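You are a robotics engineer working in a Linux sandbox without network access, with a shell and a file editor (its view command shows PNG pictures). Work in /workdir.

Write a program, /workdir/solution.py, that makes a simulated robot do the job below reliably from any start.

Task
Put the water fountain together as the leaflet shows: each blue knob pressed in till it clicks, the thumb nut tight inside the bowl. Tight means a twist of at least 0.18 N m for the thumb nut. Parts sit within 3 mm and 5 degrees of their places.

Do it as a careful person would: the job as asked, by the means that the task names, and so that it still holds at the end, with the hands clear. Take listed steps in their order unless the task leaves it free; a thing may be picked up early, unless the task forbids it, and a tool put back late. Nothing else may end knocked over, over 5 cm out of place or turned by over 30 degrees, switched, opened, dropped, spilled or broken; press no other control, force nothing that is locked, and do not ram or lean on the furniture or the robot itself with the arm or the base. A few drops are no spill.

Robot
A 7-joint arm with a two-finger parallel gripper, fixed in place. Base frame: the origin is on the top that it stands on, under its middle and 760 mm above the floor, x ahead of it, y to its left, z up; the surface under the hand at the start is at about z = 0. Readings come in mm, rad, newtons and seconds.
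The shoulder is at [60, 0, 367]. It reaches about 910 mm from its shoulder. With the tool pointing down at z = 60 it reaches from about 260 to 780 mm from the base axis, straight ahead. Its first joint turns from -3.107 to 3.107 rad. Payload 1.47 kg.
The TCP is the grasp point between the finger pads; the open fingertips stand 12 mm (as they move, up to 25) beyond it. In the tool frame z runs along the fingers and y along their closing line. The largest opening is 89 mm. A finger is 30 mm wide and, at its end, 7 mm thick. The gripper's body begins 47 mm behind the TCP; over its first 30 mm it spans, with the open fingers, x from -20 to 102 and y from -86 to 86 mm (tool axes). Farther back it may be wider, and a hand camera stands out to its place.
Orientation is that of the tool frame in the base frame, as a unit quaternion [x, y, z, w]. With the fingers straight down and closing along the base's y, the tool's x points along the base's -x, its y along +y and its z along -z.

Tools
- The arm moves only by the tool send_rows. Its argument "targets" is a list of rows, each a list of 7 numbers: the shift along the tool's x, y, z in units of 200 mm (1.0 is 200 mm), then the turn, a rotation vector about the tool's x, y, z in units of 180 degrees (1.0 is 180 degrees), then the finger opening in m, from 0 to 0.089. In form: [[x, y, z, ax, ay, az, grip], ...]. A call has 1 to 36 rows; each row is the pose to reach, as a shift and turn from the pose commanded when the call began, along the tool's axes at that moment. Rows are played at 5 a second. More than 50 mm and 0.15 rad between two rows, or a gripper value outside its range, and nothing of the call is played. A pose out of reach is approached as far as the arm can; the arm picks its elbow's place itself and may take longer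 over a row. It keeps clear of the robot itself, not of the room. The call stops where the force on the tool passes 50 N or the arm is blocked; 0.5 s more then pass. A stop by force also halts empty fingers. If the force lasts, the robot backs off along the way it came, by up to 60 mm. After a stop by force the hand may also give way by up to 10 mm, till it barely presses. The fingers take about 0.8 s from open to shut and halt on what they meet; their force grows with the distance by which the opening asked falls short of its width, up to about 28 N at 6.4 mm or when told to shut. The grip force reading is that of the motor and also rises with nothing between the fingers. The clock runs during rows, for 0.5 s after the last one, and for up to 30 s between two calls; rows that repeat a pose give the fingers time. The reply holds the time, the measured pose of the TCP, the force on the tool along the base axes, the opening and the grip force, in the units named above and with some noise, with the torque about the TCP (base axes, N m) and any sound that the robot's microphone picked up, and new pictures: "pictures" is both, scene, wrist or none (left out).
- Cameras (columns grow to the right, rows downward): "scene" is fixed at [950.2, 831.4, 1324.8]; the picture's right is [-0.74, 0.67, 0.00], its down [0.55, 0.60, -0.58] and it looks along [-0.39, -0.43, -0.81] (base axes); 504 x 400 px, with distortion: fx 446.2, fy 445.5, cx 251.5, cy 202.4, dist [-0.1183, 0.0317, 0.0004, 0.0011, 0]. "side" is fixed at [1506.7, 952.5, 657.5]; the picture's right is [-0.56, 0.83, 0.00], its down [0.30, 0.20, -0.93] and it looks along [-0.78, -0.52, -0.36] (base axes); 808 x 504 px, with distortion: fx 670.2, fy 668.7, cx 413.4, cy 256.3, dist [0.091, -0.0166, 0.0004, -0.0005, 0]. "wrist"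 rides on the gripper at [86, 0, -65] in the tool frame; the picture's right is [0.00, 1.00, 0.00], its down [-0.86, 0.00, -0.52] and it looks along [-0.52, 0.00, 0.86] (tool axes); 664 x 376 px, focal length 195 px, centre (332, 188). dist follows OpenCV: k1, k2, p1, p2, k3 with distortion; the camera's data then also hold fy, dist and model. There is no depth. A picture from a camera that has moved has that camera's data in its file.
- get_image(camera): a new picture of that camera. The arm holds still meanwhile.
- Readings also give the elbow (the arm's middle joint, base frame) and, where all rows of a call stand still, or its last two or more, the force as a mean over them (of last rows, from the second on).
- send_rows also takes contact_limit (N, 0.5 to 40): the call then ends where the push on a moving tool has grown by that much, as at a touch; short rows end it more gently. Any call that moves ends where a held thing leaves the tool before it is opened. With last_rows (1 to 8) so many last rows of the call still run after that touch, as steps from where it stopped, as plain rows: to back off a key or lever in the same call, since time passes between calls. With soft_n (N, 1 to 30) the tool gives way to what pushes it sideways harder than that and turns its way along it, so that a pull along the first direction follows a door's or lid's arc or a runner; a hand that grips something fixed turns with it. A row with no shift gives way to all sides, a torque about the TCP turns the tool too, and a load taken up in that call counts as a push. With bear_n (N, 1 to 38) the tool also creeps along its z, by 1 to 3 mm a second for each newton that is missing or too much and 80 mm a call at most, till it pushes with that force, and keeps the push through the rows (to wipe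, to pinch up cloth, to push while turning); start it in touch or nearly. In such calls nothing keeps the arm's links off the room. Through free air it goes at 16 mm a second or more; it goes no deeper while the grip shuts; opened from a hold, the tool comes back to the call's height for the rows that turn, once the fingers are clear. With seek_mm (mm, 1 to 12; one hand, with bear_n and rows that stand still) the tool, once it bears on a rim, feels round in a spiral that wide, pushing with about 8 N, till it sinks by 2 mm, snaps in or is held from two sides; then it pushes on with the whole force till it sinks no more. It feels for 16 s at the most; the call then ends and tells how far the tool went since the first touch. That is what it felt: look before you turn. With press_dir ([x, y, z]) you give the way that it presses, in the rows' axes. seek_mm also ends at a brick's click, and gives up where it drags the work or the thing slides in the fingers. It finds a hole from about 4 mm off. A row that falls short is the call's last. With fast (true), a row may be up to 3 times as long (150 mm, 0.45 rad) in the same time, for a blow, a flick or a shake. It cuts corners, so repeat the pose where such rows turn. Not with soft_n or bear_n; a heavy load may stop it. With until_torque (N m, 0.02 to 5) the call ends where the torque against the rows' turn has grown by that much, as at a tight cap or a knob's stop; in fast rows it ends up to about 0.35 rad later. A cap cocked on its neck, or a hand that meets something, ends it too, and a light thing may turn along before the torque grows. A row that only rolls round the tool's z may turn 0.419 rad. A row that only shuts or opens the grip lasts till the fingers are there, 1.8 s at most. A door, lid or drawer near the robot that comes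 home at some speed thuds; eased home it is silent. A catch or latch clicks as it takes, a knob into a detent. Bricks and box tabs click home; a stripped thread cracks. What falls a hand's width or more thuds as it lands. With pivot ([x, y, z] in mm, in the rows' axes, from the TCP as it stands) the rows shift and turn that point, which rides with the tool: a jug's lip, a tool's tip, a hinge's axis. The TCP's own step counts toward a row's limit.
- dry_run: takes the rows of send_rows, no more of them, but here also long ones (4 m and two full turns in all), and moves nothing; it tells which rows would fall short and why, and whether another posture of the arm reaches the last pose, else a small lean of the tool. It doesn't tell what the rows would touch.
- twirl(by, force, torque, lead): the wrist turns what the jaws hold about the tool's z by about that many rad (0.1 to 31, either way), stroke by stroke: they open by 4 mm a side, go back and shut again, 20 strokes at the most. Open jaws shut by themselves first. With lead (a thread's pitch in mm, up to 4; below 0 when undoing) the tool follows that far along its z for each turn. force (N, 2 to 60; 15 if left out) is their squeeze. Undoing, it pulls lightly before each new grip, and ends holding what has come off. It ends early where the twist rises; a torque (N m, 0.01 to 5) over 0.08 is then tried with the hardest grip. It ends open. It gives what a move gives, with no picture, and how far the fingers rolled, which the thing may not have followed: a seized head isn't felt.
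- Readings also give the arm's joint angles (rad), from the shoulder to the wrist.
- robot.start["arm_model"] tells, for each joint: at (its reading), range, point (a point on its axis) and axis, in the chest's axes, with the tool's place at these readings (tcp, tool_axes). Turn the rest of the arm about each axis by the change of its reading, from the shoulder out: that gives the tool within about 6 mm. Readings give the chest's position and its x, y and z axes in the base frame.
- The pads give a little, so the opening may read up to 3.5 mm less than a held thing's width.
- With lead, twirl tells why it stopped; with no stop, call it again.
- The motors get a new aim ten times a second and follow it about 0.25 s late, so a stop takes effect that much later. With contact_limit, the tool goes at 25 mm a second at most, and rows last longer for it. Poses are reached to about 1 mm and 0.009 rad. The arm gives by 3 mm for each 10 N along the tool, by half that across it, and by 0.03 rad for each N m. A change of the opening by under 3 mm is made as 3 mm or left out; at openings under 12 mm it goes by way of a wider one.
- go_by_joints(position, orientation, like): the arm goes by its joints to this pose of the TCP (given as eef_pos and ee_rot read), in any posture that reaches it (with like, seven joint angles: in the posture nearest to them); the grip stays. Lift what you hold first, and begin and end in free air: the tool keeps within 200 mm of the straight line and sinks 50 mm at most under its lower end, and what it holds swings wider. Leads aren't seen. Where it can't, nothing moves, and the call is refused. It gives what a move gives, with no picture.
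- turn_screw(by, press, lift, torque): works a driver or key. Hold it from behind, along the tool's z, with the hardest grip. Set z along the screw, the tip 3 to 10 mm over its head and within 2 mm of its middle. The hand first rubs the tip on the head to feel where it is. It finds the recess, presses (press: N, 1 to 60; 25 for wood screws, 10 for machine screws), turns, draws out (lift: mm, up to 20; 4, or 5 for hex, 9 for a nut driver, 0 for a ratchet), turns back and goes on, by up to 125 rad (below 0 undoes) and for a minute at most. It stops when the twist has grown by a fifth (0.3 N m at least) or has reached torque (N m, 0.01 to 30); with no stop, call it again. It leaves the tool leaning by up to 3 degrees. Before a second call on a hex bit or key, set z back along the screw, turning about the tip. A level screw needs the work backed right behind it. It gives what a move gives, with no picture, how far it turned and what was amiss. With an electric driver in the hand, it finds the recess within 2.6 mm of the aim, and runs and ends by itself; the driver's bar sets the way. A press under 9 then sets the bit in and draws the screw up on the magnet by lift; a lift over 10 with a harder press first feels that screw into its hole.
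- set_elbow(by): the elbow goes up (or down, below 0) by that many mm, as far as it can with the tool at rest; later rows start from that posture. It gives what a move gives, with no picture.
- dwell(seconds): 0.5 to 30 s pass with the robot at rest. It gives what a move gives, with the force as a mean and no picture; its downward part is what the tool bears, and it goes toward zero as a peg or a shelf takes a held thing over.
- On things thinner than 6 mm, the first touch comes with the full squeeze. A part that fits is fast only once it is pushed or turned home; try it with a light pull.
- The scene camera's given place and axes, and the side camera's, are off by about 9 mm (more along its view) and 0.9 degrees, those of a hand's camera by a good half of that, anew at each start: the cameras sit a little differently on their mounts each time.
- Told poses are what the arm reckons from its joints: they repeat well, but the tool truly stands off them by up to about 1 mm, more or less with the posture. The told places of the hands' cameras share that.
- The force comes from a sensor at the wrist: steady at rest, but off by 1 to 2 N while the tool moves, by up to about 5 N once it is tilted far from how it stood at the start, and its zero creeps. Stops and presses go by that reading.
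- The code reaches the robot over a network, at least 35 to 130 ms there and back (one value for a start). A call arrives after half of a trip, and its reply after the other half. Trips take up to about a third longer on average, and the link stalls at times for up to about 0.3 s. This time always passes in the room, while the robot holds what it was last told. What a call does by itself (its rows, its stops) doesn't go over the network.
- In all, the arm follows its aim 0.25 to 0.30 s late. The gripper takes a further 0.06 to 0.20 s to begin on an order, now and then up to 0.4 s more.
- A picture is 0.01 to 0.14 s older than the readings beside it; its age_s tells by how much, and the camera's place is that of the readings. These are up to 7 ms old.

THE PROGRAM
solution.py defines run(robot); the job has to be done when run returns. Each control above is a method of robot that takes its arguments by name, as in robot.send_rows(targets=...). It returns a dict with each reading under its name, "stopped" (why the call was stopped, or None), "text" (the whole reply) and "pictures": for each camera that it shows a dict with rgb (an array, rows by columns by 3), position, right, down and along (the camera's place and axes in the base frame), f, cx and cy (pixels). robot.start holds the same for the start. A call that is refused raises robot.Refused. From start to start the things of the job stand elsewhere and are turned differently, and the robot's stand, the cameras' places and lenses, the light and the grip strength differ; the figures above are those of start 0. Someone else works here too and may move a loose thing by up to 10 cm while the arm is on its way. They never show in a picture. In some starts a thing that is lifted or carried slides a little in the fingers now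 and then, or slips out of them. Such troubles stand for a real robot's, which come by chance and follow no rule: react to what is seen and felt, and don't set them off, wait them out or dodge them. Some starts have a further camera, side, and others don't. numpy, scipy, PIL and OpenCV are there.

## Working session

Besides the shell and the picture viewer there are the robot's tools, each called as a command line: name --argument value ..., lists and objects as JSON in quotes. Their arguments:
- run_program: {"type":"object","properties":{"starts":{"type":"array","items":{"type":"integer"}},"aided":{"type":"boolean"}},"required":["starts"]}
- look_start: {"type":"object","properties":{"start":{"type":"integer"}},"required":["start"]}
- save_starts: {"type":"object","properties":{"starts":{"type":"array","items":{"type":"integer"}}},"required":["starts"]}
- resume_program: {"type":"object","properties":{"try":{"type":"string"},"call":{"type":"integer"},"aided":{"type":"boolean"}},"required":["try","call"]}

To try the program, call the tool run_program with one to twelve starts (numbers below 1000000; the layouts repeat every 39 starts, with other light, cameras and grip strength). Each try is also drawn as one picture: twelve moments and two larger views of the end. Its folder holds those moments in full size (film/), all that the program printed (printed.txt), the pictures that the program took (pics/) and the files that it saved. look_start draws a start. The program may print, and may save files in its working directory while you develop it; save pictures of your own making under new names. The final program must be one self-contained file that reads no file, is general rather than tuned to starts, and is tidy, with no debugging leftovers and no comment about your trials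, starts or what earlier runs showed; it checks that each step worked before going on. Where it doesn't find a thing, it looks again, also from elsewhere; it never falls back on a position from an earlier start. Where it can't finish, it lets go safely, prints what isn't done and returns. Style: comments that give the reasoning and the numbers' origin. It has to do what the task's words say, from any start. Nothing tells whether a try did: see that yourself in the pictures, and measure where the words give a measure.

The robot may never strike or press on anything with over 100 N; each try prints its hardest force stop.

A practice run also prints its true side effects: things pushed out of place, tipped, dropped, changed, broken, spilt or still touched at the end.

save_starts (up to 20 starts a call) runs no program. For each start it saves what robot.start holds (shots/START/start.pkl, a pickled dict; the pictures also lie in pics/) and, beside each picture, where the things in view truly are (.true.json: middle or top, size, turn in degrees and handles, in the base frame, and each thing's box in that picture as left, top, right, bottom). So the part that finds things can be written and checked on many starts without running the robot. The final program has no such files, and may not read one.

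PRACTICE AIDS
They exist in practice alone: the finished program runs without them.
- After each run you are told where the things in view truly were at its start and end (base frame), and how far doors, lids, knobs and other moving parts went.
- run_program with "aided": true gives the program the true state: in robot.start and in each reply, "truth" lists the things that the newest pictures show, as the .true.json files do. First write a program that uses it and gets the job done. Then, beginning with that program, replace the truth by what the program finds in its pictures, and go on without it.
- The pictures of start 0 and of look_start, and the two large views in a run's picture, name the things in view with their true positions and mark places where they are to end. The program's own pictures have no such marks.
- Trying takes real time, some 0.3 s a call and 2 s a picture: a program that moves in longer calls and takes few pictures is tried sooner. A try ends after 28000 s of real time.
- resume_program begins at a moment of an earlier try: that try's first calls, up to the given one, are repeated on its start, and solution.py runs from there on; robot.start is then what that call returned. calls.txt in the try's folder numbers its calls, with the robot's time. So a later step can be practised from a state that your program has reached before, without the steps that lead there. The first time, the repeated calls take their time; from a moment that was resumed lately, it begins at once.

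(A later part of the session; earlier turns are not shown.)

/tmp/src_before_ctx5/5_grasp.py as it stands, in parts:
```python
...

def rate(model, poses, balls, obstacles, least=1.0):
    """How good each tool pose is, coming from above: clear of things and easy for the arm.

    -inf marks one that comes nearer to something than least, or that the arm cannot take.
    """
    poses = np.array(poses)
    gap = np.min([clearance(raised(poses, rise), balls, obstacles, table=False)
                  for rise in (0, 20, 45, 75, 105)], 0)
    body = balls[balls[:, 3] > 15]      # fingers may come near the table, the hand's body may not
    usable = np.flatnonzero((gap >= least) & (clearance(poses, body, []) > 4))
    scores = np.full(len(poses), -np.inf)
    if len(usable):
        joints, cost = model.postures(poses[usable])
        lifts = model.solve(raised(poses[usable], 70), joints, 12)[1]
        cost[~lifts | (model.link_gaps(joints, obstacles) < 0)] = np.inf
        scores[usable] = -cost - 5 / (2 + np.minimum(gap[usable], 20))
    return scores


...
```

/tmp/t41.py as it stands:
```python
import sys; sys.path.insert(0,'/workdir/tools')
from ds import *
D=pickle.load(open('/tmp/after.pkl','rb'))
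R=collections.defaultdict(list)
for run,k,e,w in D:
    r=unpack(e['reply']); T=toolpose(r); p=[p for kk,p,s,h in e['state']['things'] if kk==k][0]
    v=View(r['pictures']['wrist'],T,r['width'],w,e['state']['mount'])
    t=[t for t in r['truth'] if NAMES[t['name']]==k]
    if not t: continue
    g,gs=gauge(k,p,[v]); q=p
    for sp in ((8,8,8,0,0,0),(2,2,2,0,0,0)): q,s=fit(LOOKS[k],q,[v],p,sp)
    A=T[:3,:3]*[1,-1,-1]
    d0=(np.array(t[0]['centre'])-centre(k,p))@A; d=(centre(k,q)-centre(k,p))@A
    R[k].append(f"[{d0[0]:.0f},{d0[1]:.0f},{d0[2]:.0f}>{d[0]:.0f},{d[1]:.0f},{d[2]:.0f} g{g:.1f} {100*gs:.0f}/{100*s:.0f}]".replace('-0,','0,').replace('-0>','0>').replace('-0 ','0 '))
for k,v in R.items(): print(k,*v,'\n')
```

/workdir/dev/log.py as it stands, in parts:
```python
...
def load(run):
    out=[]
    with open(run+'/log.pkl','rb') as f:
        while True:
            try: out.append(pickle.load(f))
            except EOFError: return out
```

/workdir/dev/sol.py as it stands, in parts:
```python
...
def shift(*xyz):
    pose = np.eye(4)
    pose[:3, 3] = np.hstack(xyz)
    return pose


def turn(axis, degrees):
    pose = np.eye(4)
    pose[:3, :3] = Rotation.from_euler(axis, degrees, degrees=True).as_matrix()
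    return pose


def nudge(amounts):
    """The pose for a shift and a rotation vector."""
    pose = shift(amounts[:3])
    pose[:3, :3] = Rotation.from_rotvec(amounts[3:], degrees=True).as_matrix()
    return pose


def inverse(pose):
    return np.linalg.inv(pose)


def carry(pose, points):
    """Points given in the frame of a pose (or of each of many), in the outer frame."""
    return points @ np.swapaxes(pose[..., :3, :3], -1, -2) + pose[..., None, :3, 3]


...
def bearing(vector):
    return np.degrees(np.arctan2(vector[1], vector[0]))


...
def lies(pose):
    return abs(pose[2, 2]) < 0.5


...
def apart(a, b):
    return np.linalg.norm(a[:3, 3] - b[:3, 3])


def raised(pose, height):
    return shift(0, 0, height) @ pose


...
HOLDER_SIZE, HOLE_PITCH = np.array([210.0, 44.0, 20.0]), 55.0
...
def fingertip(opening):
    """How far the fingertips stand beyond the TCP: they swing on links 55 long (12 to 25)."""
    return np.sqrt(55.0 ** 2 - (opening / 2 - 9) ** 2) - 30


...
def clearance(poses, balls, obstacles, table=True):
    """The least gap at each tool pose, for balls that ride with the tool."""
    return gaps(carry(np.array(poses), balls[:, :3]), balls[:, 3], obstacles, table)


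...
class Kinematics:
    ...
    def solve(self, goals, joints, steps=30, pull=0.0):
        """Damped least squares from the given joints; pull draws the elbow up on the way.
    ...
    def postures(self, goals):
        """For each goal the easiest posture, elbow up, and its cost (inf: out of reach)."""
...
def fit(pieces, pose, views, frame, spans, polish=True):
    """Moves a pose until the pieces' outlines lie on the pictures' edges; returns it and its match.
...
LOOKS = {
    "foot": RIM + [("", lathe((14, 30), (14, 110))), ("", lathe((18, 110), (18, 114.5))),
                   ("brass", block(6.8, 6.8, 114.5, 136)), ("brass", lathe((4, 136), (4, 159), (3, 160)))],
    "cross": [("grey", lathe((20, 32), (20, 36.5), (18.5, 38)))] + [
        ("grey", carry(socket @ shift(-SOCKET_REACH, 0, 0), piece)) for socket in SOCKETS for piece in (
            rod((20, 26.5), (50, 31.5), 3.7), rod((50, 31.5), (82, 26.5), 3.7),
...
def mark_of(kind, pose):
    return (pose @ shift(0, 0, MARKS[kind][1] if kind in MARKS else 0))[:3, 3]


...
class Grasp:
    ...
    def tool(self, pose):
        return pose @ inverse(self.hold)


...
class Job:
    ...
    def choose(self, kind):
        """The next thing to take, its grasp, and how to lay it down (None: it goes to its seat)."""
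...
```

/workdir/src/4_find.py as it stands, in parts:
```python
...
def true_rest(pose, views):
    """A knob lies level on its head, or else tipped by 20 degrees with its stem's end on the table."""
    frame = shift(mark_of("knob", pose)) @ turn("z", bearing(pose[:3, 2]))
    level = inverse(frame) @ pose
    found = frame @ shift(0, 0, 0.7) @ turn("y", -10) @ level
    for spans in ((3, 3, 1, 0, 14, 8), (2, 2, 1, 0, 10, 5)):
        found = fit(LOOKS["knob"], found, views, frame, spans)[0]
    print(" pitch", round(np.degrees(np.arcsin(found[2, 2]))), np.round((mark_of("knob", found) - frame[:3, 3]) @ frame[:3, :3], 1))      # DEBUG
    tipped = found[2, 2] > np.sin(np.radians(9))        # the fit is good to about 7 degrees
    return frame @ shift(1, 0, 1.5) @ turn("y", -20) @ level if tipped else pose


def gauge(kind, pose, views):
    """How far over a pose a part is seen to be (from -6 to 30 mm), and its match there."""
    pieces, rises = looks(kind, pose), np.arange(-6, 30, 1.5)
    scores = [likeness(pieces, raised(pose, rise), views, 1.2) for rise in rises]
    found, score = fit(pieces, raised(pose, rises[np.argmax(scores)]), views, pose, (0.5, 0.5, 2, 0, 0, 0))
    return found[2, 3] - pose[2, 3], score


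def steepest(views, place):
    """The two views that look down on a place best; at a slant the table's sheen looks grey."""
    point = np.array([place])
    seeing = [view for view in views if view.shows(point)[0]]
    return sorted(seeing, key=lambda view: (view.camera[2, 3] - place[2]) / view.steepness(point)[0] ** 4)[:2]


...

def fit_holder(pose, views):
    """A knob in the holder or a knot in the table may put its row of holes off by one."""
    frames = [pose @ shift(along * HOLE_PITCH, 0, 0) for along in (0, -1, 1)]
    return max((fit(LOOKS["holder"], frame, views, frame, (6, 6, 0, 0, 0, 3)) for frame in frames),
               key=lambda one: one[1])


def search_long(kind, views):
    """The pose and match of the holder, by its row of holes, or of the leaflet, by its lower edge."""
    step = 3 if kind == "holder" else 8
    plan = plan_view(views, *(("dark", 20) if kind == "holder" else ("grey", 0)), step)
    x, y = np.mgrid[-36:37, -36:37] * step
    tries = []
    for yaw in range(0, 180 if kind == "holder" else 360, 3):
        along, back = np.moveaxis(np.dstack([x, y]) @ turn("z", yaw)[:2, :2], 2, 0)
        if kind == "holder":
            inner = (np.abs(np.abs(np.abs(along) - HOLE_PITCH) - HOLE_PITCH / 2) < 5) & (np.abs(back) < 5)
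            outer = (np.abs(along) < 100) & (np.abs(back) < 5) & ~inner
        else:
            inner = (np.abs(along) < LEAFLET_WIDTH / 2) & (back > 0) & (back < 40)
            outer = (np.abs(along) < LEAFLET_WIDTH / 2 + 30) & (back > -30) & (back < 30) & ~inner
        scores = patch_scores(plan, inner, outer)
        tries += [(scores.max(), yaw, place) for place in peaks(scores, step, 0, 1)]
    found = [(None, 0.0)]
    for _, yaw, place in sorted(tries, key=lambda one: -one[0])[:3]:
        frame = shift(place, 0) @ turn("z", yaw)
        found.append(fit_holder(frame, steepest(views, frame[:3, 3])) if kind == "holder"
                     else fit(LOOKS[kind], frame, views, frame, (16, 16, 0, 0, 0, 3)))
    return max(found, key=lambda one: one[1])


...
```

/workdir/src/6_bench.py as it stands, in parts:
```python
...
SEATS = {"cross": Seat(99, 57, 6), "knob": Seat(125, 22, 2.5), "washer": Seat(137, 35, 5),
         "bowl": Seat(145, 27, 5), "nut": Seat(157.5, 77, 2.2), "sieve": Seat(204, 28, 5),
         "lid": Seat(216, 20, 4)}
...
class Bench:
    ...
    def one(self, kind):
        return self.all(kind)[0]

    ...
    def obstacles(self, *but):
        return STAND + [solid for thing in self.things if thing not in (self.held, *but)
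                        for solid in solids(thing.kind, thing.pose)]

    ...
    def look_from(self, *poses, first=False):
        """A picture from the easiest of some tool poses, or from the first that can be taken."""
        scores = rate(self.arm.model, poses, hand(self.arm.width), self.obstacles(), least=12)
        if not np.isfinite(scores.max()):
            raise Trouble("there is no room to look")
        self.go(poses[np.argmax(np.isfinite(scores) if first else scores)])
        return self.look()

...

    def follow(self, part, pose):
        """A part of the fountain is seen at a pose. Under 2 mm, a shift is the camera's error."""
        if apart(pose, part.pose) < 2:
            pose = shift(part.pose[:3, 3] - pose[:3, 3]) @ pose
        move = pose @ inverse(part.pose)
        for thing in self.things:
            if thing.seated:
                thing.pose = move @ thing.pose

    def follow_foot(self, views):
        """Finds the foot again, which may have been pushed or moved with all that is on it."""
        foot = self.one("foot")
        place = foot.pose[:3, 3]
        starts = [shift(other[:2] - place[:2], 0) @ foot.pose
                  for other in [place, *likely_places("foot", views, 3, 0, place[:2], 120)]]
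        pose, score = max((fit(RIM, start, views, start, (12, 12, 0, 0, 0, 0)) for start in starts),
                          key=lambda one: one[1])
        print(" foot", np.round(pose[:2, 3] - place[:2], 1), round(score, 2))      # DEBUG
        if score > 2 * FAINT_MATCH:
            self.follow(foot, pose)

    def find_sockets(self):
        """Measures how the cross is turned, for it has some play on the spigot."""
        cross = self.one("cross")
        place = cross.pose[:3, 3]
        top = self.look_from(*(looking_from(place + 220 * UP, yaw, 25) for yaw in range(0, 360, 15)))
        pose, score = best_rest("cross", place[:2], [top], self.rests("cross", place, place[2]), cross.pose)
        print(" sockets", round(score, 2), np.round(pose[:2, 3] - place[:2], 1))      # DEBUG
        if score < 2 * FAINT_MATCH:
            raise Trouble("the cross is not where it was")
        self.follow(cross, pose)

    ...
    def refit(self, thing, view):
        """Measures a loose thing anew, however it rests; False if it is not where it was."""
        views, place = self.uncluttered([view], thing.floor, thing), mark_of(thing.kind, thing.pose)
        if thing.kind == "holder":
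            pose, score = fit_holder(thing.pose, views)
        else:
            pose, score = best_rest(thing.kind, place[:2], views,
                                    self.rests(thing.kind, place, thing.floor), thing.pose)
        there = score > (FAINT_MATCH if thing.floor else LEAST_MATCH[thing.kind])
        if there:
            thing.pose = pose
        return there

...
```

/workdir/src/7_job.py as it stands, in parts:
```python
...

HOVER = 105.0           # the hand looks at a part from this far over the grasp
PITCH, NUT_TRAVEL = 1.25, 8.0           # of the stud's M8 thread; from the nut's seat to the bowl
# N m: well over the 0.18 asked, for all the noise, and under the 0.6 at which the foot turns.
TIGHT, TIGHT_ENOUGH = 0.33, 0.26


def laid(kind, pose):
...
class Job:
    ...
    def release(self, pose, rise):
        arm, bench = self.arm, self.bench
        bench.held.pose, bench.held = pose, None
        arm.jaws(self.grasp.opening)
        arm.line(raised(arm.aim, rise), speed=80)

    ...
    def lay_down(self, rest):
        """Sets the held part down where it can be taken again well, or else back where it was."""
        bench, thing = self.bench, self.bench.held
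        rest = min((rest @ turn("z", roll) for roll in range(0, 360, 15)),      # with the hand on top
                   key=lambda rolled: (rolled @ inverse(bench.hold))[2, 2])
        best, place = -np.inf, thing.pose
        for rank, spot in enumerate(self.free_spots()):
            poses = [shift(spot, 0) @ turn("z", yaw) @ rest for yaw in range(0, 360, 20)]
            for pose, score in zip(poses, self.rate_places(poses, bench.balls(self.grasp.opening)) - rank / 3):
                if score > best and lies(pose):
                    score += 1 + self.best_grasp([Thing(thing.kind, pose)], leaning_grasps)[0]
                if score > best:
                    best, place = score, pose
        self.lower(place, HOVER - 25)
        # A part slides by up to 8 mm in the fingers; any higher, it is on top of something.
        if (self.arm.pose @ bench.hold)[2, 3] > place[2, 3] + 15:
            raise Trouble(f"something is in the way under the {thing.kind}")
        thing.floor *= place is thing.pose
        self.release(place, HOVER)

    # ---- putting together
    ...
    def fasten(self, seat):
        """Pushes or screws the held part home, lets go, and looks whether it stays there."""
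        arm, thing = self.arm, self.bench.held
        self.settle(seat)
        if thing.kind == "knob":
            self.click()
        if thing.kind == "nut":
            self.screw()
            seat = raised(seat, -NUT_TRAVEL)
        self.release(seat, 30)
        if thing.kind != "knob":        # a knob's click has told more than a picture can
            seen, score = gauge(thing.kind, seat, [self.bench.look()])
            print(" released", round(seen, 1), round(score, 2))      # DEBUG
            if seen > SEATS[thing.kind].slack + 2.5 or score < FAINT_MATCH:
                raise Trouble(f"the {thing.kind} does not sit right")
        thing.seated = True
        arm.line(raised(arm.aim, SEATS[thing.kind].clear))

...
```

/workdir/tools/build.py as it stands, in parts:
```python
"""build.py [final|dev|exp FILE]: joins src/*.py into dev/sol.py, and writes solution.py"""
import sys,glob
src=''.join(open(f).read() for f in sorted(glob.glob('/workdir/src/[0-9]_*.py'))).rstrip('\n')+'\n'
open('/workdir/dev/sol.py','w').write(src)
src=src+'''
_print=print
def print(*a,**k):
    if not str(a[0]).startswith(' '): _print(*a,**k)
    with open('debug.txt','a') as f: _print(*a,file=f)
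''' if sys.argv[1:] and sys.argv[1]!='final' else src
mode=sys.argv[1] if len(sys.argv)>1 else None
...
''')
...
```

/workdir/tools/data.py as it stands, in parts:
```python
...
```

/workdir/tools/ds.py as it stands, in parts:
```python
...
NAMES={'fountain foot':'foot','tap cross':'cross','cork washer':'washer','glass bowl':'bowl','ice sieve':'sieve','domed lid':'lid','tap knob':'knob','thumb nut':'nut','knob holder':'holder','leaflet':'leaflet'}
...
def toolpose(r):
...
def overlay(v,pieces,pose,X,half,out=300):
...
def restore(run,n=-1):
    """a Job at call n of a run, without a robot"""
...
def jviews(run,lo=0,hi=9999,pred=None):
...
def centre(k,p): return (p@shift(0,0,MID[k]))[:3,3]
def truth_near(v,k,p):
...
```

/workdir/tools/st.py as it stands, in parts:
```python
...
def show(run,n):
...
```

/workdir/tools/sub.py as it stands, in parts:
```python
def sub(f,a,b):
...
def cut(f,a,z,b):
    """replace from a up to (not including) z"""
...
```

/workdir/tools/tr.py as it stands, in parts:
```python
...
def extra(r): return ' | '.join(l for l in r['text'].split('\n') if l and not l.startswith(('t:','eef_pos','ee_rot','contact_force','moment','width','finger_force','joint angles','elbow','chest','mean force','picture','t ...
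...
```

```bash
cd /workdir && cat > tools/fin.py <<'E'
"""fin.py GLOB...: offsets of the seated parts from the foot, last truth"""
import sys; sys.path.insert(0,'/workdir/tools')
from ds import *
for run in sorted(sum([glob.glob('/workdir/runs/'+g) for g in sys.argv[1:]],[])):
    try: L=[e for e in load(run) if isinstance(e['reply'],dict) and e['reply'].get('truth')]
    except Exception: continue
    T={}
    for e in L[-3:]:
        for t in e['reply']['truth']: T[NAMES[t['name']]]=t
    if 'lid' not in T or T['lid']['centre'][2]<240: continue
    f=np.array(T['foot']['centre'][:2]); est=[p for k,p,s,h in L[-1]['state']['things'] if k=='foot'][0][:2,3]
    print(run[-12:],'est',np.round(est-f,1),*[f"{k}{(np.array(T[k]['centre'][:2])-f).astype(int)}" for k in ('bowl','sieve','lid') if k in T])
E
python tools/fin.py '01[789]_*' '02[0125]_*'; python - <<'E'
import sys; sys.path.insert(0,'/workdir/tools')
from ds import *
e=[e for e in load('runs/025_start242') if isinstance(e['reply'],dict) and e['reply'].get('truth')][-1]
print([t for t in e['reply']['truth'] if 'lid' in t['name'] or 'sieve' in t['name']])
E
```

```text
s/017_start2 est [-0.1 -0.6] bowl[0 0] sieve[ 1 -1] lid[1 0]
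s/017_start9 est [0.3 0.4] bowl[ 1 -1] sieve[1 0] lid[ 2 -1]
018_start101 est [ 0.8 -0.3] bowl[1 0] sieve[1 0] lid[0 0]
018_start102 est [-1.1 -0.4] bowl[-1  0] sieve[0 0] lid[0 0]
018_start105 est [0.6 0. ] bowl[ 0 -1] sieve[0 0] lid[0 0]
018_start106 est [0.7 0.1] bowl[0 1] sieve[0 1] lid[1 0]
019_start100 est [-0.7 -0.6] bowl[-1  0] sieve[0 0] lid[1 0]
019_start103 est [ 1.6 -0.2] bowl[0 0] sieve[1 0] lid[ 0 -1]
019_start104 est [-0.1  1.7] bowl[1 0] sieve[1 1] lid[0 1]
019_start107 est [ 1.1 -0.9] bowl[ 0 -1] sieve[ 1 -1] lid[ 0 -2]
022_start199 est [ 1.3 -0.8] bowl[0 0] sieve[1 0] lid[ 1 -1]
022_start200 est [ 1.7 -0.1] bowl[-1 -1] sieve[0 0] lid[0 0]
022_start205 est [-0.1 -0.6] bowl[ 1 -1] sieve[2 0] lid[2 0]
022_start206 est [-0.1 -0.3] bowl[-1  0] sieve[0 0] lid[1 1]
022_start209 est [ 0.4 -0.4] bowl[ 1 -1] sieve[ 0 -1] lid[ 0 -1]
025_start234 est [0.8 0. ] bowl[0 0] sieve[0 1] lid[-1  1]
025_start237 est [-0.1 -0.3] bowl[0 0] sieve[0 0] lid[-1 -1]
025_start240 est [-0.4 -0.9] bowl[1 0] sieve[1 0] lid[ 1 -1]
025_start241 est [ 0.5 -0.7] bowl[0 0] sieve[1 0] lid[1 0]
025_start242 est [ 1.3 -0.8] bowl[-1 -1] sieve[-1  0] lid[-2  1]
025_start249 est [ 0.2 -2.4] bowl[0 0] sieve[ 0 -1] lid[-1 -2]
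[{'name': 'ice sieve', 'centre': [367.0, -2.0, 220.0], 'size': [132.0, 132.0, 32.0], 'yaw': 53.0, 'tilt': 0, 'foot_top_z': [204.0, 236.0]}, {'name': 'domed lid', 'centre': [366.0, -1.0, 248.0], 'size': [132.0, 132.0, 65.0], 'yaw': 80.0, 'tilt': 0, 'foot_top_z': [216.0, 281.0]}]
```

```bash
cd /workdir && cat > tools/mis.py <<'E'
"""mis.py RUN: for each mishap the calls before it and the loose knobs/nut vs truth"""
import sys; sys.path.insert(0,'/workdir/tools')
from tr import *
from st import show
run=sys.argv[1]; L=[e for e in load(run) if isinstance(e['reply'],dict) and e['state']]
back=int(sys.argv[2]) if sys.argv[2:] else 4
for i,e in enumerate(L):
    if 'let_go' in e['stack'] and 'withdraw' not in e['stack'] and 'let_go' not in L[i-1]['stack']:
        print('--',run[-12:],e['n'])
        for f in L[i-back:i]:
            r=f['reply']; print(f['n'],'.'.join(f['stack'][-4:-1]),np.array(r['eef_pos']).round(1),'F',np.array(r['contact_force']).round(0),'w',r['width'],extra(r)[:60])
        show(run,L[i-1]['n'])
E
python tools/mis.py runs/025_start234 2 | grep -vE "bowl|washer|nut|cross"; python tools/mis.py runs/025_start241 3| grep -vE "bowl|washer|nut|cross"; python tools/mis.py runs/025_start249 2 | grep -vE "bowl|washer|nut|cross" | sed -n '12,22p'
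```

```text
-- 025_start234 208
206 find_sockets.look_from.go [386.9 146.6 224.3] F [-0. -0.  1.] w 44.0 
207 find_sockets.look_from.look [386.7 146.5 223.3] F [-0.  0.  1.] w 44.0 
  leaflet [184. 605.  -0.] up 81 ([87.0, 621.0, 133.0], 81.0, 0)
  lid [429. 361.  33.] up 0 ([430.0, 362.0, 33.0], 90.0, 0)
  sieve [382. 529.  16.] up 0 ([381.0, 531.0, 16.0], 94.0, 0)
  holder [271. 488.  10.] up 90 ([271.0, 544.0, 10.0], -178.0, 0)
  knob [269. 426.  11.] ly 177 ([269.0, 426.0, 12.0], -180.0, 90)
-- 025_start241 145
142 take.look_from.go [305.6 164.5 164.5] F [0. 0. 0.] w 28.7 
143 go.travel.line [305.5 164.  134.7] F [-0.  0.  0.] w 28.7 
144 take.look_from.look [305.5 164.  134.6] F [-0.  0.  0.] w 28.7 
  leaflet [ 84. 421.  -0.] up 69 ([-3.0, 454.0, 133.0], 69.0, 0)
  lid [348. 165.  33.] up 0 ([349.0, 165.0, 33.0], 84.0, 0)
  sieve [335. 324.  16.] up 0 ([335.0, 325.0, 16.0], 90.0, 0)
  holder [210. 340.  10.] up 90 ([210.0, 340.0, 10.0], 180.0, 0)
  knob [229. 137.  11.] ly 121 ([229.0, 137.0, 12.0], 128.0, 90)
  knob [215. 214.  11.] ly -179 ([215.0, 214.0, 12.0], -174.0, 90)
-- 025_start241 181
178 take.look_from.go [306.8 157.9 164.7] F [0. 0. 0.] w 36.8 
179 go.travel.line [306.8 157.3 134.9] F [-0.  0.  0.] w 36.8 
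180 take.look_from.look [306.8 157.2 135.1] F [-0.  0.  0.] w 36.8 
  leaflet [ 84. 421.  -0.] up 69 ([-3.0, 454.0, 133.0], 69.0, 0)
  lid [349. 165.  33.] up 0 ([349.0, 165.0, 33.0], 84.0, 0)
  sieve [335. 325.  16.] up 0 ([335.0, 325.0, 16.0], 90.0, 0)
  holder [210. 340.  10.] up 90 ([210.0, 340.0, 10.0], 180.0, 0)
  knob [228. 137.  11.] ly 116 ([229.0, 137.0, 12.0], 128.0, 90)
  knob [212. 214.  11.] ly -139 ([215.0, 214.0, 12.0], -174.0, 90)
-- 025_start249 247
245 find_sockets.look_from.go [361.5 -46.2 223.8] F [-0.  0.  0.] w 34.7 
246 find_sockets.look_from.look [361.8 -45.8 223.7] F [-1.  0.  0.] w 34.7 
  leaflet [146. 458.   0.] up 74 ([56.0, 485.0, 133.0], 73.0, 0)
  lid [431. 162.  33.] up 0 ([430.0, 162.0, 33.0], 90.0, 0)
  sieve [385. 323.  16.] up 0 ([385.0, 325.0, 16.0], 90.0, 0)
  holder [279. 404.  10.] up 91 ([279.0, 350.0, 10.0], 180.0, 0)
  knob [285. 471.  11.] ly -136 ([286.0, 471.0, 12.0], -136.0, 90)
-- 025_start249 457
455 step.take.jaws [386.2 326.6  36.7] F [-1. -0.  0.] w 16.1 
456 put_on.step.line [386.  327.  142.5] F [-0.  0.  0.] w 0.0 heard: thud | stopped in row 7: the held thing left the tool
```

```bash
cd /workdir && cat > /tmp/t42.py <<'E'
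import sys; sys.path.insert(0,'/workdir/tools')
from ds import *
np.set_printoptions(suppress=True,linewidth=200)
J=restore('runs/025_start241',139); B=J.bench; M=J.arm.model
t,g,r=J.choose('knob'); T=g.tool(t.pose); print(T.round(2))
print(M.low,M.high)
j,c=M.postures([raised(T,h) for h in (0,35,70,105,140)]); print(j.round(2),c)
print([M.solve(raised(T,h)[None],j[:1],12) for h in (70,105)])
E
python /tmp/t42.py; cat > /tmp/t43.py <<'E'
import sys; sys.path.insert(0,'/workdir/tools')
from ds import *
# first-survey views of each run, cropped to what the holder test needs
D=[]
for run in sorted(glob.glob('/workdir/runs/01[89]_*')+glob.glob('/workdir/runs/02[0-5]_*')):
    try: L=[e for e in load(run) if isinstance(e['reply'],dict) and e['state']]
    except Exception: continue
    P=[e for e in L if e['reply'].get('pictures')]
    if len(P)<12: continue
    H=[t for e in P for t in e['reply'].get('truth') or [] if NAMES[t['name']]=='holder']
    if not H: continue
    errs=[]
    for e in P[10:]:
        h=[p for k,p,s,hh in e['state']['things'] if k=='holder']
        d=int(round(np.linalg.norm(h[0][:2,3]-H[0]['centre'][:2])/10)) if h else '-'
        if not errs or errs[-1][0]!=d: errs.append((d,e['n']))
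    print(run[-7:],errs)
    D.append((run[-7:],[e['reply'] for e in P[:10]],P[10]['state'],H[0]))
pickle.dump(D,open('/tmp/first.pkl','wb'))
E
python /tmp/t43.py | paste - -
```

```text
[[ -0.51   0.85  -0.11 237.54]
 [  0.83   0.52   0.18 122.3 ]
 [  0.21   0.    -0.98  29.53]
 [  0.     0.     0.     1.  ]]
[-3.05 -2.02 -3.05 -0.05 -3.05 -1.66 -3.05] [3.05 2.06 3.05 3.16 3.05 3.11 3.05]
[[ 0.11  0.42 -0.04  2.93 -1.06 -0.23 -1.  ]
 [ 0.7   0.09  0.    2.97  1.3   0.21 -2.71]
 [ 0.59 -0.18  0.    3.08  0.74  0.31 -2.24]
 [ 0.52 -0.43 -0.03  3.11  0.41  0.51 -1.99]
 [ 0.45 -0.63  0.    3.09  0.32  0.72 -1.92]] [2.26 2.22 2.64  inf 2.47]
[(array([[-1.67,  0.42,  1.71,  3.07, -0.8 ,  0.33, -1.26]]), array([ True])), (array([[-1.92,  0.7 ,  1.97,  3.08, -0.81,  0.63, -1.23]]), array([ True]))]
tart100 [(0, 46)]	tart101 [(0, 44)]
tart102 [(0, 43)]	tart103 [(0, 43)]
tart104 [(0, 44)]	tart105 [(0, 44), (6, 105), (0, 137)]
tart106 [(0, 41)]	tart107 [(0, 43)]
tart100 [(0, 46)]	tart103 [(0, 43)]
tart104 [(0, 44), (1, 528)]	tart107 [(0, 43)]
tart119 [(0, 42), (5, 238), (0, 269), (6, 451), (0, 457)]	tart129 [(0, 41), (5, 454), (0, 460), (6, 542), (0, 573)]
tart130 [(0, 42)]	tart137 [(0, 46), (6, 344), (0, 363), (6, 523), (0, 542)]
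tart196 [(0, 47)]	tart199 [(0, 45), (5, 77), (0, 111)]
tart200 [(0, 45)]	tart205 [(0, 49)]
tart206 [(0, 45)]	tart209 [(0, 44)]
tart196 [(0, 50)]	tart211 [(0, 47)]
tart212 [(0, 47)]	tart213 [(0, 47)]
tart214 [(0, 47)]	tart215 [(0, 47)]
tart216 [(0, 44)]	tart234 [(0, 45), (6, 207), (0, 233), (6, 243), (0, 455)]
tart237 [(0, 47), (5, 294), (0, 418)]	tart240 [(0, 49)]
tart241 [(0, 45), (6, 222), (0, 268)]	tart242 [(0, 49)]
tart249 [(0, 47), (5, 246), (0, 272)]	
```

```bash
cd /workdir && python tools/mis.py runs/025_start237 4 | grep -vE "bowl|washer|nut|cross|leaflet" | tail -12; python tools/mis.py runs/025_start242 4| grep -vE "bowl|washer|nut|cross|leaflet" | head -24; cat /tmp/t2.py
```

```text
  knob* [263. 306.  11.] ly -40 ([263.0, 306.0, 12.0], -5.0, 90)
  knob [212. 626.  11.] ly -41 ([212.0, 625.0, 12.0], -45.0, 90)
  knob [268. 374.  11.] ly 123 ([268.0, 374.0, 12.0], 130.0, 90)
-- 025_start237 395
391 step.take.line [ 552.6 -110.    65.1] F [ 1. -0.  0.] w 36.0 
392 step.take.look [ 552.4 -110.    65.2] F [ 1. -1.  0.] w 36.0 
393 step.take.line [ 552.6 -108.8   65.2] F [ 1. -1.  0.] w 36.0 
394 step.take.line [ 552.2 -109.5   33.6] F [ 1. -0.  1.] w 36.0 stopped in row 2: the force on the tool changed by as much a
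  lid [381. 313.  33.] up 0 ([380.0, 312.0, 33.0], 90.0, 0)
  sieve [336. 476.  16.] up 0 ([335.0, 475.0, 16.0], 90.0, 0)
  holder [211. 545.  10.] up 90 ([210.0, 490.0, 10.0], 180.0, 0)
  knob [ 538. -126.   11.] ly -142 ([539.0, -127.0, 12.0], -53.0, 90)
-- 025_start242 144
140 step.take.line [296.8 472.6  65.6] F [ 0. -0.  0.] w 34.7 
141 step.take.look [297.  472.7  65.9] F [ 0. -0.  0.] w 34.7 
142 step.take.line [297.1 472.6  65.9] F [0. 0. 0.] w 34.7 
143 step.take.line [298.  473.6  34.1] F [1. 0. 1.] w 34.7 stopped in row 2: the force on the tool changed by as much a
  lid [431. 162.  33.] up 0 ([430.0, 162.0, 33.0], 90.0, 0)
  sieve [384. 325.  16.] up 0 ([385.0, 325.0, 16.0], 90.0, 0)
  holder [262. 340.  10.] up 90 ([260.0, 340.0, 10.0], -180.0, 0)
  knob [299. 115.  11.] ly 137 ([297.0, 115.0, 12.0], 144.0, 90)
  knob [275. 477.  11.] ly 169 ([275.0, 476.0, 12.0], 177.0, 90)
-- 025_start242 184
180 step.take.line [292.  473.7  29.4] F [-0.  0.  0.] w 28.8 
181 step.take.jaws [291.5 473.8  29.6] F [-0.  0.  0.] w 23.6 
182 put_on.step.line [291.9 473.5 134.3] F [ 0.  0. -0.] w 23.6 
183 go.travel.line [291.3 473.3 233.3] F [-0.  0.  0.] w 0.0 heard: thud | stopped in row 5: the held thing left the tool
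  lid [432. 163.  33.] up 0 ([430.0, 162.0, 33.0], 90.0, 0)
  sieve [386. 326.  16.] up 0 ([385.0, 325.0, 16.0], 90.0, 0)
  holder [259. 340.  10.] up 90 ([260.0, 340.0, 10.0], -180.0, 0)
  knob* [275. 476.  11.] ly 171 ([275.0, 475.0, 12.0], -95.0, 90)
  knob [299. 115.  11.] ly 140 ([297.0, 115.0, 12.0], 144.0, 90)
-- 025_start242 465
461 settle.arrived.look [367.8  -2.3 292.1] F [ 0. -0.  3.] w 23.6 
462 fasten.release.jaws [367.5  -2.1 292.1] F [-0.  0. -0.] w 36.7 
463 fasten.release.line [366.9  -2.3 320.4] F [-0.  0. -0.] w 36.7 
import sys; sys.path.insert(0,'/workdir/tools')
from ds import *
W=pickle.load(open('/workdir/dev/worlds.pkl','rb'))
for s in range(39):
    M=Kinematics(pickle.load(open(f'/workdir/shots/{s}/start.pkl','rb')))
    w=[list(x) for x in W[s]]; foot=[p for k,p in w if k=='foot'][0]; out=[]
    def best(i,fam,skip=()):
        k,p=w[i]; G=fam(k,p)
        if not G: return -np.inf
        obs=STAND+[o for j,(kk,pp) in enumerate(w) if j!=i and j not in skip and pp is not None for o in solids(kk,pp)]
        return rate_grasps(M,G,p,obs).max()
    t=time.time()
    for kind,z in (('cross',99),('knob',125),('washer',137),('bowl',145),('nut',149),('sieve',204),('lid',216)):
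        todo=[i for i,(k,p) in enumerate(w) if k==kind]; n=0
        while todo:
            for name,fam in (('T',top_grasps),('L',leaning_grasps),('F',freeing_grasps)):
                sc=[best(i,fam) for i in todo]
                if np.isfinite(max(sc)): break
            i=todo.pop(int(np.argmax(sc)))
            if not np.isfinite(max(sc)):
                why=[w[j][0] for j in range(len(w)) if j!=i and max(best(i,f,(j,)) for f in (top_grasps,freeing_grasps))>-np.inf]
                out.append(f'{kind}:NONE{w[i][1][:2,3].round()}{why}')
            elif name=='F' or max(sc)<-1.8: out.append(f'{kind}:{name}{max(sc):.1f}')
            w[i][1]=foot@(SOCKETS[n] if kind=='knob' else np.eye(4))@shift(0,0,z); n+=1
    print(s,round(time.time()-t),*out)
```

```bash
cd /workdir && cat > /tmp/t44.py <<'E'
import sys; sys.path.insert(0,'/workdir/tools')
from ds import *
from tr import extra
n=0
for run in sorted(glob.glob('/workdir/runs/019_*')+glob.glob('/workdir/runs/02[0-5]_*')):
    try: L=[e for e in load(run) if isinstance(e['reply'],dict) and e['state']]
    except Exception: continue
    for a,e in zip(L,L[1:]):
        if e['stack'][-3]=='take' and e['kw'].get('contact_limit')==6:
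            r=e['reply']; T0=toolpose(a['reply']); row=np.array(e['kw']['targets'][-1]); goal=T0@shift(row[:3]*200)
            n+=1
            if r['stopped']:
                T=toolpose(r); tip=fingertip(r['width']); C=carry(T,np.array([[x,y,tip] for x in(-15,15) for y in(-r['width']/2-3,r['width']/2+3)]))
                print(run[-7:],e['n'],len(e['kw']['targets']),np.round(T[:3,3]-goal[:3,3],1),'tilt',round(np.degrees(np.arccos(-T[2,2]))),'corner',C[:,2].min().round(1),'w',r['width'],r['contact_force'],r['moment'],extra(r)[75:330])
print(n)
E
python /tmp/t44.py
```

```text
tart237 394 2 [-0.3 -0.6  3.4] tilt 32 corner 0.7 w 36.0 [1.1, -0.4, 0.8] [0.12, 0.17, -0.09] e commanded pose now lies on the row's line, as far along as the tool got
tart242 143 2 [0.8 1.  3.2] tilt 28 corner 5.5 w 34.7 [0.7, 0.4, 1.1] [-0.06, -0.02, 0.06] e commanded pose now lies on the row's line, as far along as the tool got
583
```

```bash
cd /workdir && cat > /tmp/t45.py <<'E'
import sys; sys.path.insert(0,'/workdir/tools')
from ds import *
np.set_printoptions(suppress=True)
ims=[]
for run,n in (('025_start237',392),('025_start242',141)):
    L=[e for e in load('runs/'+run) if isinstance(e['reply'],dict)]
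    e=[e for e in L if e['n']==n+2][0]
    v=jviews('runs/'+run,n,n)[0]
    K=[p for k,p,s,h in e['state']['things'] if k=='knob' and not s]; p=min(K,key=lambda p:apart(p,v.tool))
    T=toolpose(e['reply']); t=truth_near(v,'knob',p)
    print(T.round(2),'\nmark in tool',carry(inverse(T),mark_of('knob',p)[None]).round(1),t,centre('knob',p).round(1),bearing(-p[:3,2]),e['reply']['joint angles'],e['reply']['elbow'])
    ims.append(overlay(v,LOOKS['knob'],p,mark_of('knob',p),50,450))
cv2.imwrite('/tmp/a.png',np.hstack(ims))
E
python /tmp/t45.py
```

```text
[[  -0.77   -0.59   -0.23  552.2 ]
 [  -0.45    0.76   -0.47 -109.5 ]
 [   0.46   -0.26   -0.85   33.6 ]
 [   0.      0.      0.      1.  ]] 
mark in tool [[ 1.1  1.2 26.4]] {'name': 'tap knob', 'centre': [539.0, -127.0, 12.0], 'size': [23.0, 23.0, 34.0], 'yaw': -53.0, 'tilt': 90, 'foot_top_z': [-4.0, 28.0]} [ 538.1 -126.4   11.3] -142.1778120192312 [0.049, 0.805, -0.103, 1.819, -0.574, 0.855, 2.971] [307.0, 7.0, 532.8]
[[ -0.87   0.19  -0.46 298.  ]
 [  0.17   0.98   0.09 473.6 ]
 [  0.47  -0.    -0.88  34.1 ]
 [  0.     0.     0.     1.  ]] 
mark in tool [[ 2.5 -0.8 27.1]] {'name': 'tap knob', 'centre': [275.0, 476.0, 12.0], 'size': [23.0, 23.0, 34.0], 'yaw': 177.0, 'tilt': 90, 'foot_top_z': [0.0, 23.0]} [275.3 477.1  11.3] 169.09934450291536 [0.881, 0.841, 0.087, 1.728, 0.504, 0.857, -2.391] [217.9, 198.0, 523.2]
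```

View /tmp/a.png

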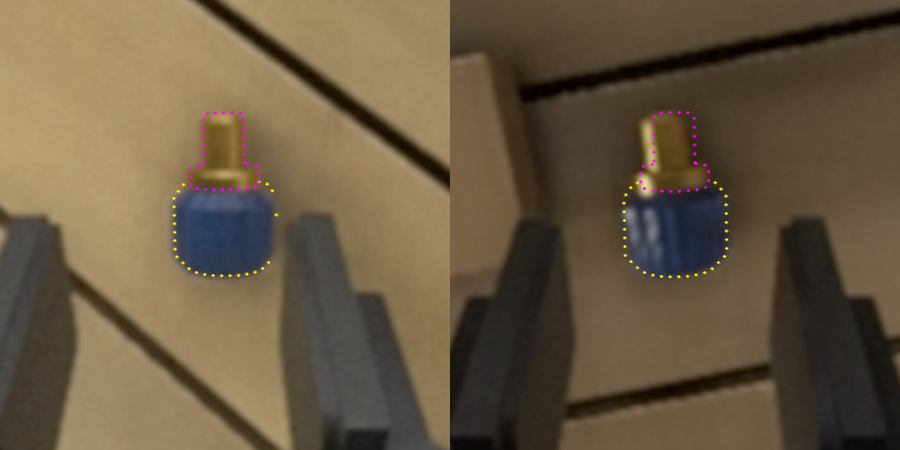

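```bash
cd /workdir && python - <<'E'
import sys; sys.path.insert(0,'tools')
from sub import *
sub('src/4_find.py','''    tipped = found[2, 2] > np.sin(np.radians(9))        # the fit is good to about 7 degrees
    return frame @ shift(1, 0, 1.5) @ turn("y", -20) @ level if tipped else pose
''','''    # The fit gives up to 7 degrees for a level one and 9 or more for a tipped one; between them
    # lies a compromise, whose error the socket forgives.
    tipped = np.interp(np.degrees(np.arcsin(found[2, 2])), [4, 12], [0, 1])
    return frame @ nudge(tipped * np.array([1, 0, 1.5, 0, -20, 0])) @ level
''')
cut('src/4_find.py','def fit_holder(','def search_long','')
sub('src/4_find.py','''        frame = shift(place, 0) @ turn("z", yaw)
        found.append(fit_holder(frame, steepest(views, frame[:3, 3])) if kind == "holder"
                     else fit(LOOKS[kind], frame, views, frame, (16, 16, 0, 0, 0, 3)))
''','''        # A knob in the holder or a knot in the table may put its row of holes off by one.
        for along in (0, -HOLE_PITCH, HOLE_PITCH) if kind == "holder" else [0]:
            frame = shift(place, 0) @ turn("z", yaw) @ shift(along, 0, 0)
            seeing = steepest(views, np.append(place, 0)) if kind == "holder" else views
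            found.append(fit(LOOKS[kind], frame, seeing, frame, (2 * step, 2 * step, 0, 0, 0, 3)))
''')
sub('src/6_bench.py','''fit_holder(thing.pose, views)''','''fit(LOOKS["holder"], thing.pose, views, thing.pose, (6, 6, 0, 0, 0, 3))''')
sub('src/4_find.py','''views, pose, (0.5, 0.5, 2, 0, 0, 0))''','''views, pose, (3, 3, 3, 0, 0, 0))''')
sub('src/5_grasp.py','''def rate(model, poses, balls, obstacles, least=1.0):
    """How good each tool pose is, coming from above: clear of things and easy for the arm.
''','''HOVER = 105.0           # the hand looks at a part from this far over the grasp


def rate(model, poses, balls, obstacles, least=1.0, above=HOVER):
    """How good each tool pose is, coming from above: clear of things and easy for the arm.
''')
sub('src/5_grasp.py','''    gap = np.min([clearance(raised(poses, rise), balls, obstacles, table=False)
                  for rise in (0, 20, 45, 75, 105)], 0)
''','''    gap = np.min([clearance(raised(poses, part * above), balls, obstacles, table=False)
                  for part in (0, 0.2, 0.45, 0.7, 1)], 0)
''')
sub('src/5_grasp.py','''        lifts = model.solve(raised(poses[usable], 70), joints, 12)[1]
''','''        lifts = np.isfinite(model.postures(raised(poses[usable], above))[1])
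''')
sub('src/6_bench.py','''self.obstacles(), least=12)''','''self.obstacles(), least=12, above=30)''')
sub('src/7_job.py','''HOVER = 105.0           # the hand looks at a part from this far over the grasp
''','')
sub('src/7_job.py','''        self.release(place, HOVER)
''','''        self.release(place @ turn("z", bearing(-place[2])) if lies(place) else place, HOVER)    # unrolled
''')
sub('src/7_job.py','''if seen > SEATS[thing.kind].slack + 2.5 or score''','''if seen > max(SEATS[thing.kind].slack, 5) or score''')
sub('src/6_bench.py','''    def follow(self, part, pose):
        """A part of the fountain is seen at a pose. Under 2 mm, a shift is the camera's error."""
        if apart(pose, part.pose) < 2:
''','''    def follow(self, part, pose, error):
        """A part of the fountain is seen at a pose; a shift within the view's error is none."""
        if apart(pose, part.pose) < error:
''')
sub('src/6_bench.py','self.follow(foot, pose)','self.follow(foot, pose, 3)')
sub('src/6_bench.py','self.follow(cross, pose)','self.follow(cross, pose, 2)')
E
python tools/build.py; sed -i 's/print(s,round(time.time()-t),\*out)/out and print(s,round(time.time()-t),*out,flush=True)/' /tmp/t2.py; (timeout 560 python /tmp/t2.py > /tmp/o2 &  timeout 500 python /tmp/t41.py | sed 's/\[[^]]* g/ /g; s/\/[0-9]*\]//g' ; wait; cat /tmp/o2 | paste - - )
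```

```text
cross  1.0 35  2.4 41  1.8 44  1.7 35  1.0 35  1.0 39  1.9 39  1.7 31  1.8 35  1.0 34  1.6 36  1.4 40  2.1 37  1.7 33  1.2 34  1.9 32 

washer  -0.6 48  -0.8 44  -0.2 41  -0.5 41  -0.7 40  -0.6 44  -0.6 46  0.3 47  -1.3 47  -0.8 46  -1.0 42  -0.4 45  -0.5 45  -2.3 43  -0.6 42 

bowl  0.3 33  0.7 22  0.4 24  0.7 31  -0.2 36  0.4 17  0.5 32  0.2 44  -0.3 33  -0.3 33  0.1 42  0.6 39  0.6 30  -0.5 34  0.6 31 

nut  0.9 57  1.0 66  1.2 57  0.6 50  0.2 56  3.6 49  0.1 65  1.1 64  0.1 58  1.5 69  0.4 57  1.2 67  0.4 78  -2.0 65  -1.5 72 

sieve  1.2 37  2.3 22  1.5 37  1.8 37  1.1 30  1.6 39  1.8 37  1.5 35  1.6 36  1.2 41  1.2 35  1.6 39  1.7 31  1.1 27  2.1 26 

lid  -0.6 28  1.7 23  1.0 26  2.0 27  -0.4 24  0.8 22  0.6 26  0.8 34  0.0 23  0.1 25  1.1 29  0.9 26  0.9 29  7.2 26  1.5 25  2.1 18 

0 13 knob:F-1.4 knob:F-2.0 nut:F-0.9	1 5 knob:L-3.3 knob:F-3.2
3 1 bowl:T-2.6 nut:L-2.4	4 3 knob:F-3.0 nut:L-3.8
5 3 knob:F-1.8 nut:L-2.3	6 1 knob:L-1.9 knob:L-2.9 nut:L-2.7
7 4 knob:L-2.3 knob:L-2.5 knob:F-3.4	8 5 knob:F-1.4
9 1 knob:L-2.3 knob:L-2.5	10 5 knob:L-2.7 knob:L-3.5 knob:F-3.0
11 3 knob:F-1.4 nut:L-3.2	14 8 knob:F-0.3 knob:F-2.1 nut:F-0.4
15 1 knob:L-2.1 knob:L-2.2 knob:L-2.7 nut:L-2.3	16 4 knob:L-4.4 knob:F-1.1 nut:L-3.0
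17 25 knob:F-1.0 knob:F-1.1 knob:F-1.8 knob:F-2.9 nut:F-0.3	18 6 knob:L-1.9 knob:F-0.3 knob:F-2.0 nut:L-3.1
19 3 knob:L-2.1 knob:F-0.3 nut:L-3.4	20 1 knob:L-2.8
21 1 knob:L-1.8 knob:L-3.0 knob:L-3.4 knob:L-2.8	22 1 knob:L-2.0
23 1 knob:L-1.8 knob:L-2.1 nut:L-1.9	24 23 knob:F-0.8 knob:F-0.3 knob:F-1.5 knob:F-2.5
25 4 knob:F-3.1	26 3 knob:L-2.5 knob:F-0.7 nut:L-2.1
27 3 knob:F-2.2 nut:L-2.7	28 12 knob:F-0.9 knob:F-1.7 nut:F-0.2
29 3 nut:F-0.5	30 9 knob:L-3.5 knob:F-1.3 knob:F-2.3 nut:F-0.7
31 5 knob:L-2.8 knob:F-1.6	32 3 knob:L-4.0 knob:F-1.5
33 1 knob:L-2.2 nut:L-1.8	34 3 knob:L-3.2 knob:L-3.8 knob:F-0.3 nut:L-4.2
35 1 knob:L-1.9 nut:L-2.6	36 7 knob:L-2.2 knob:F-1.6 knob:F-2.5
37 1 knob:L-1.8 knob:L-2.3	38 3 nut:F-0.7
```

```bash
cd /workdir && python tools/build.py dev
```

```text
(no output)
```

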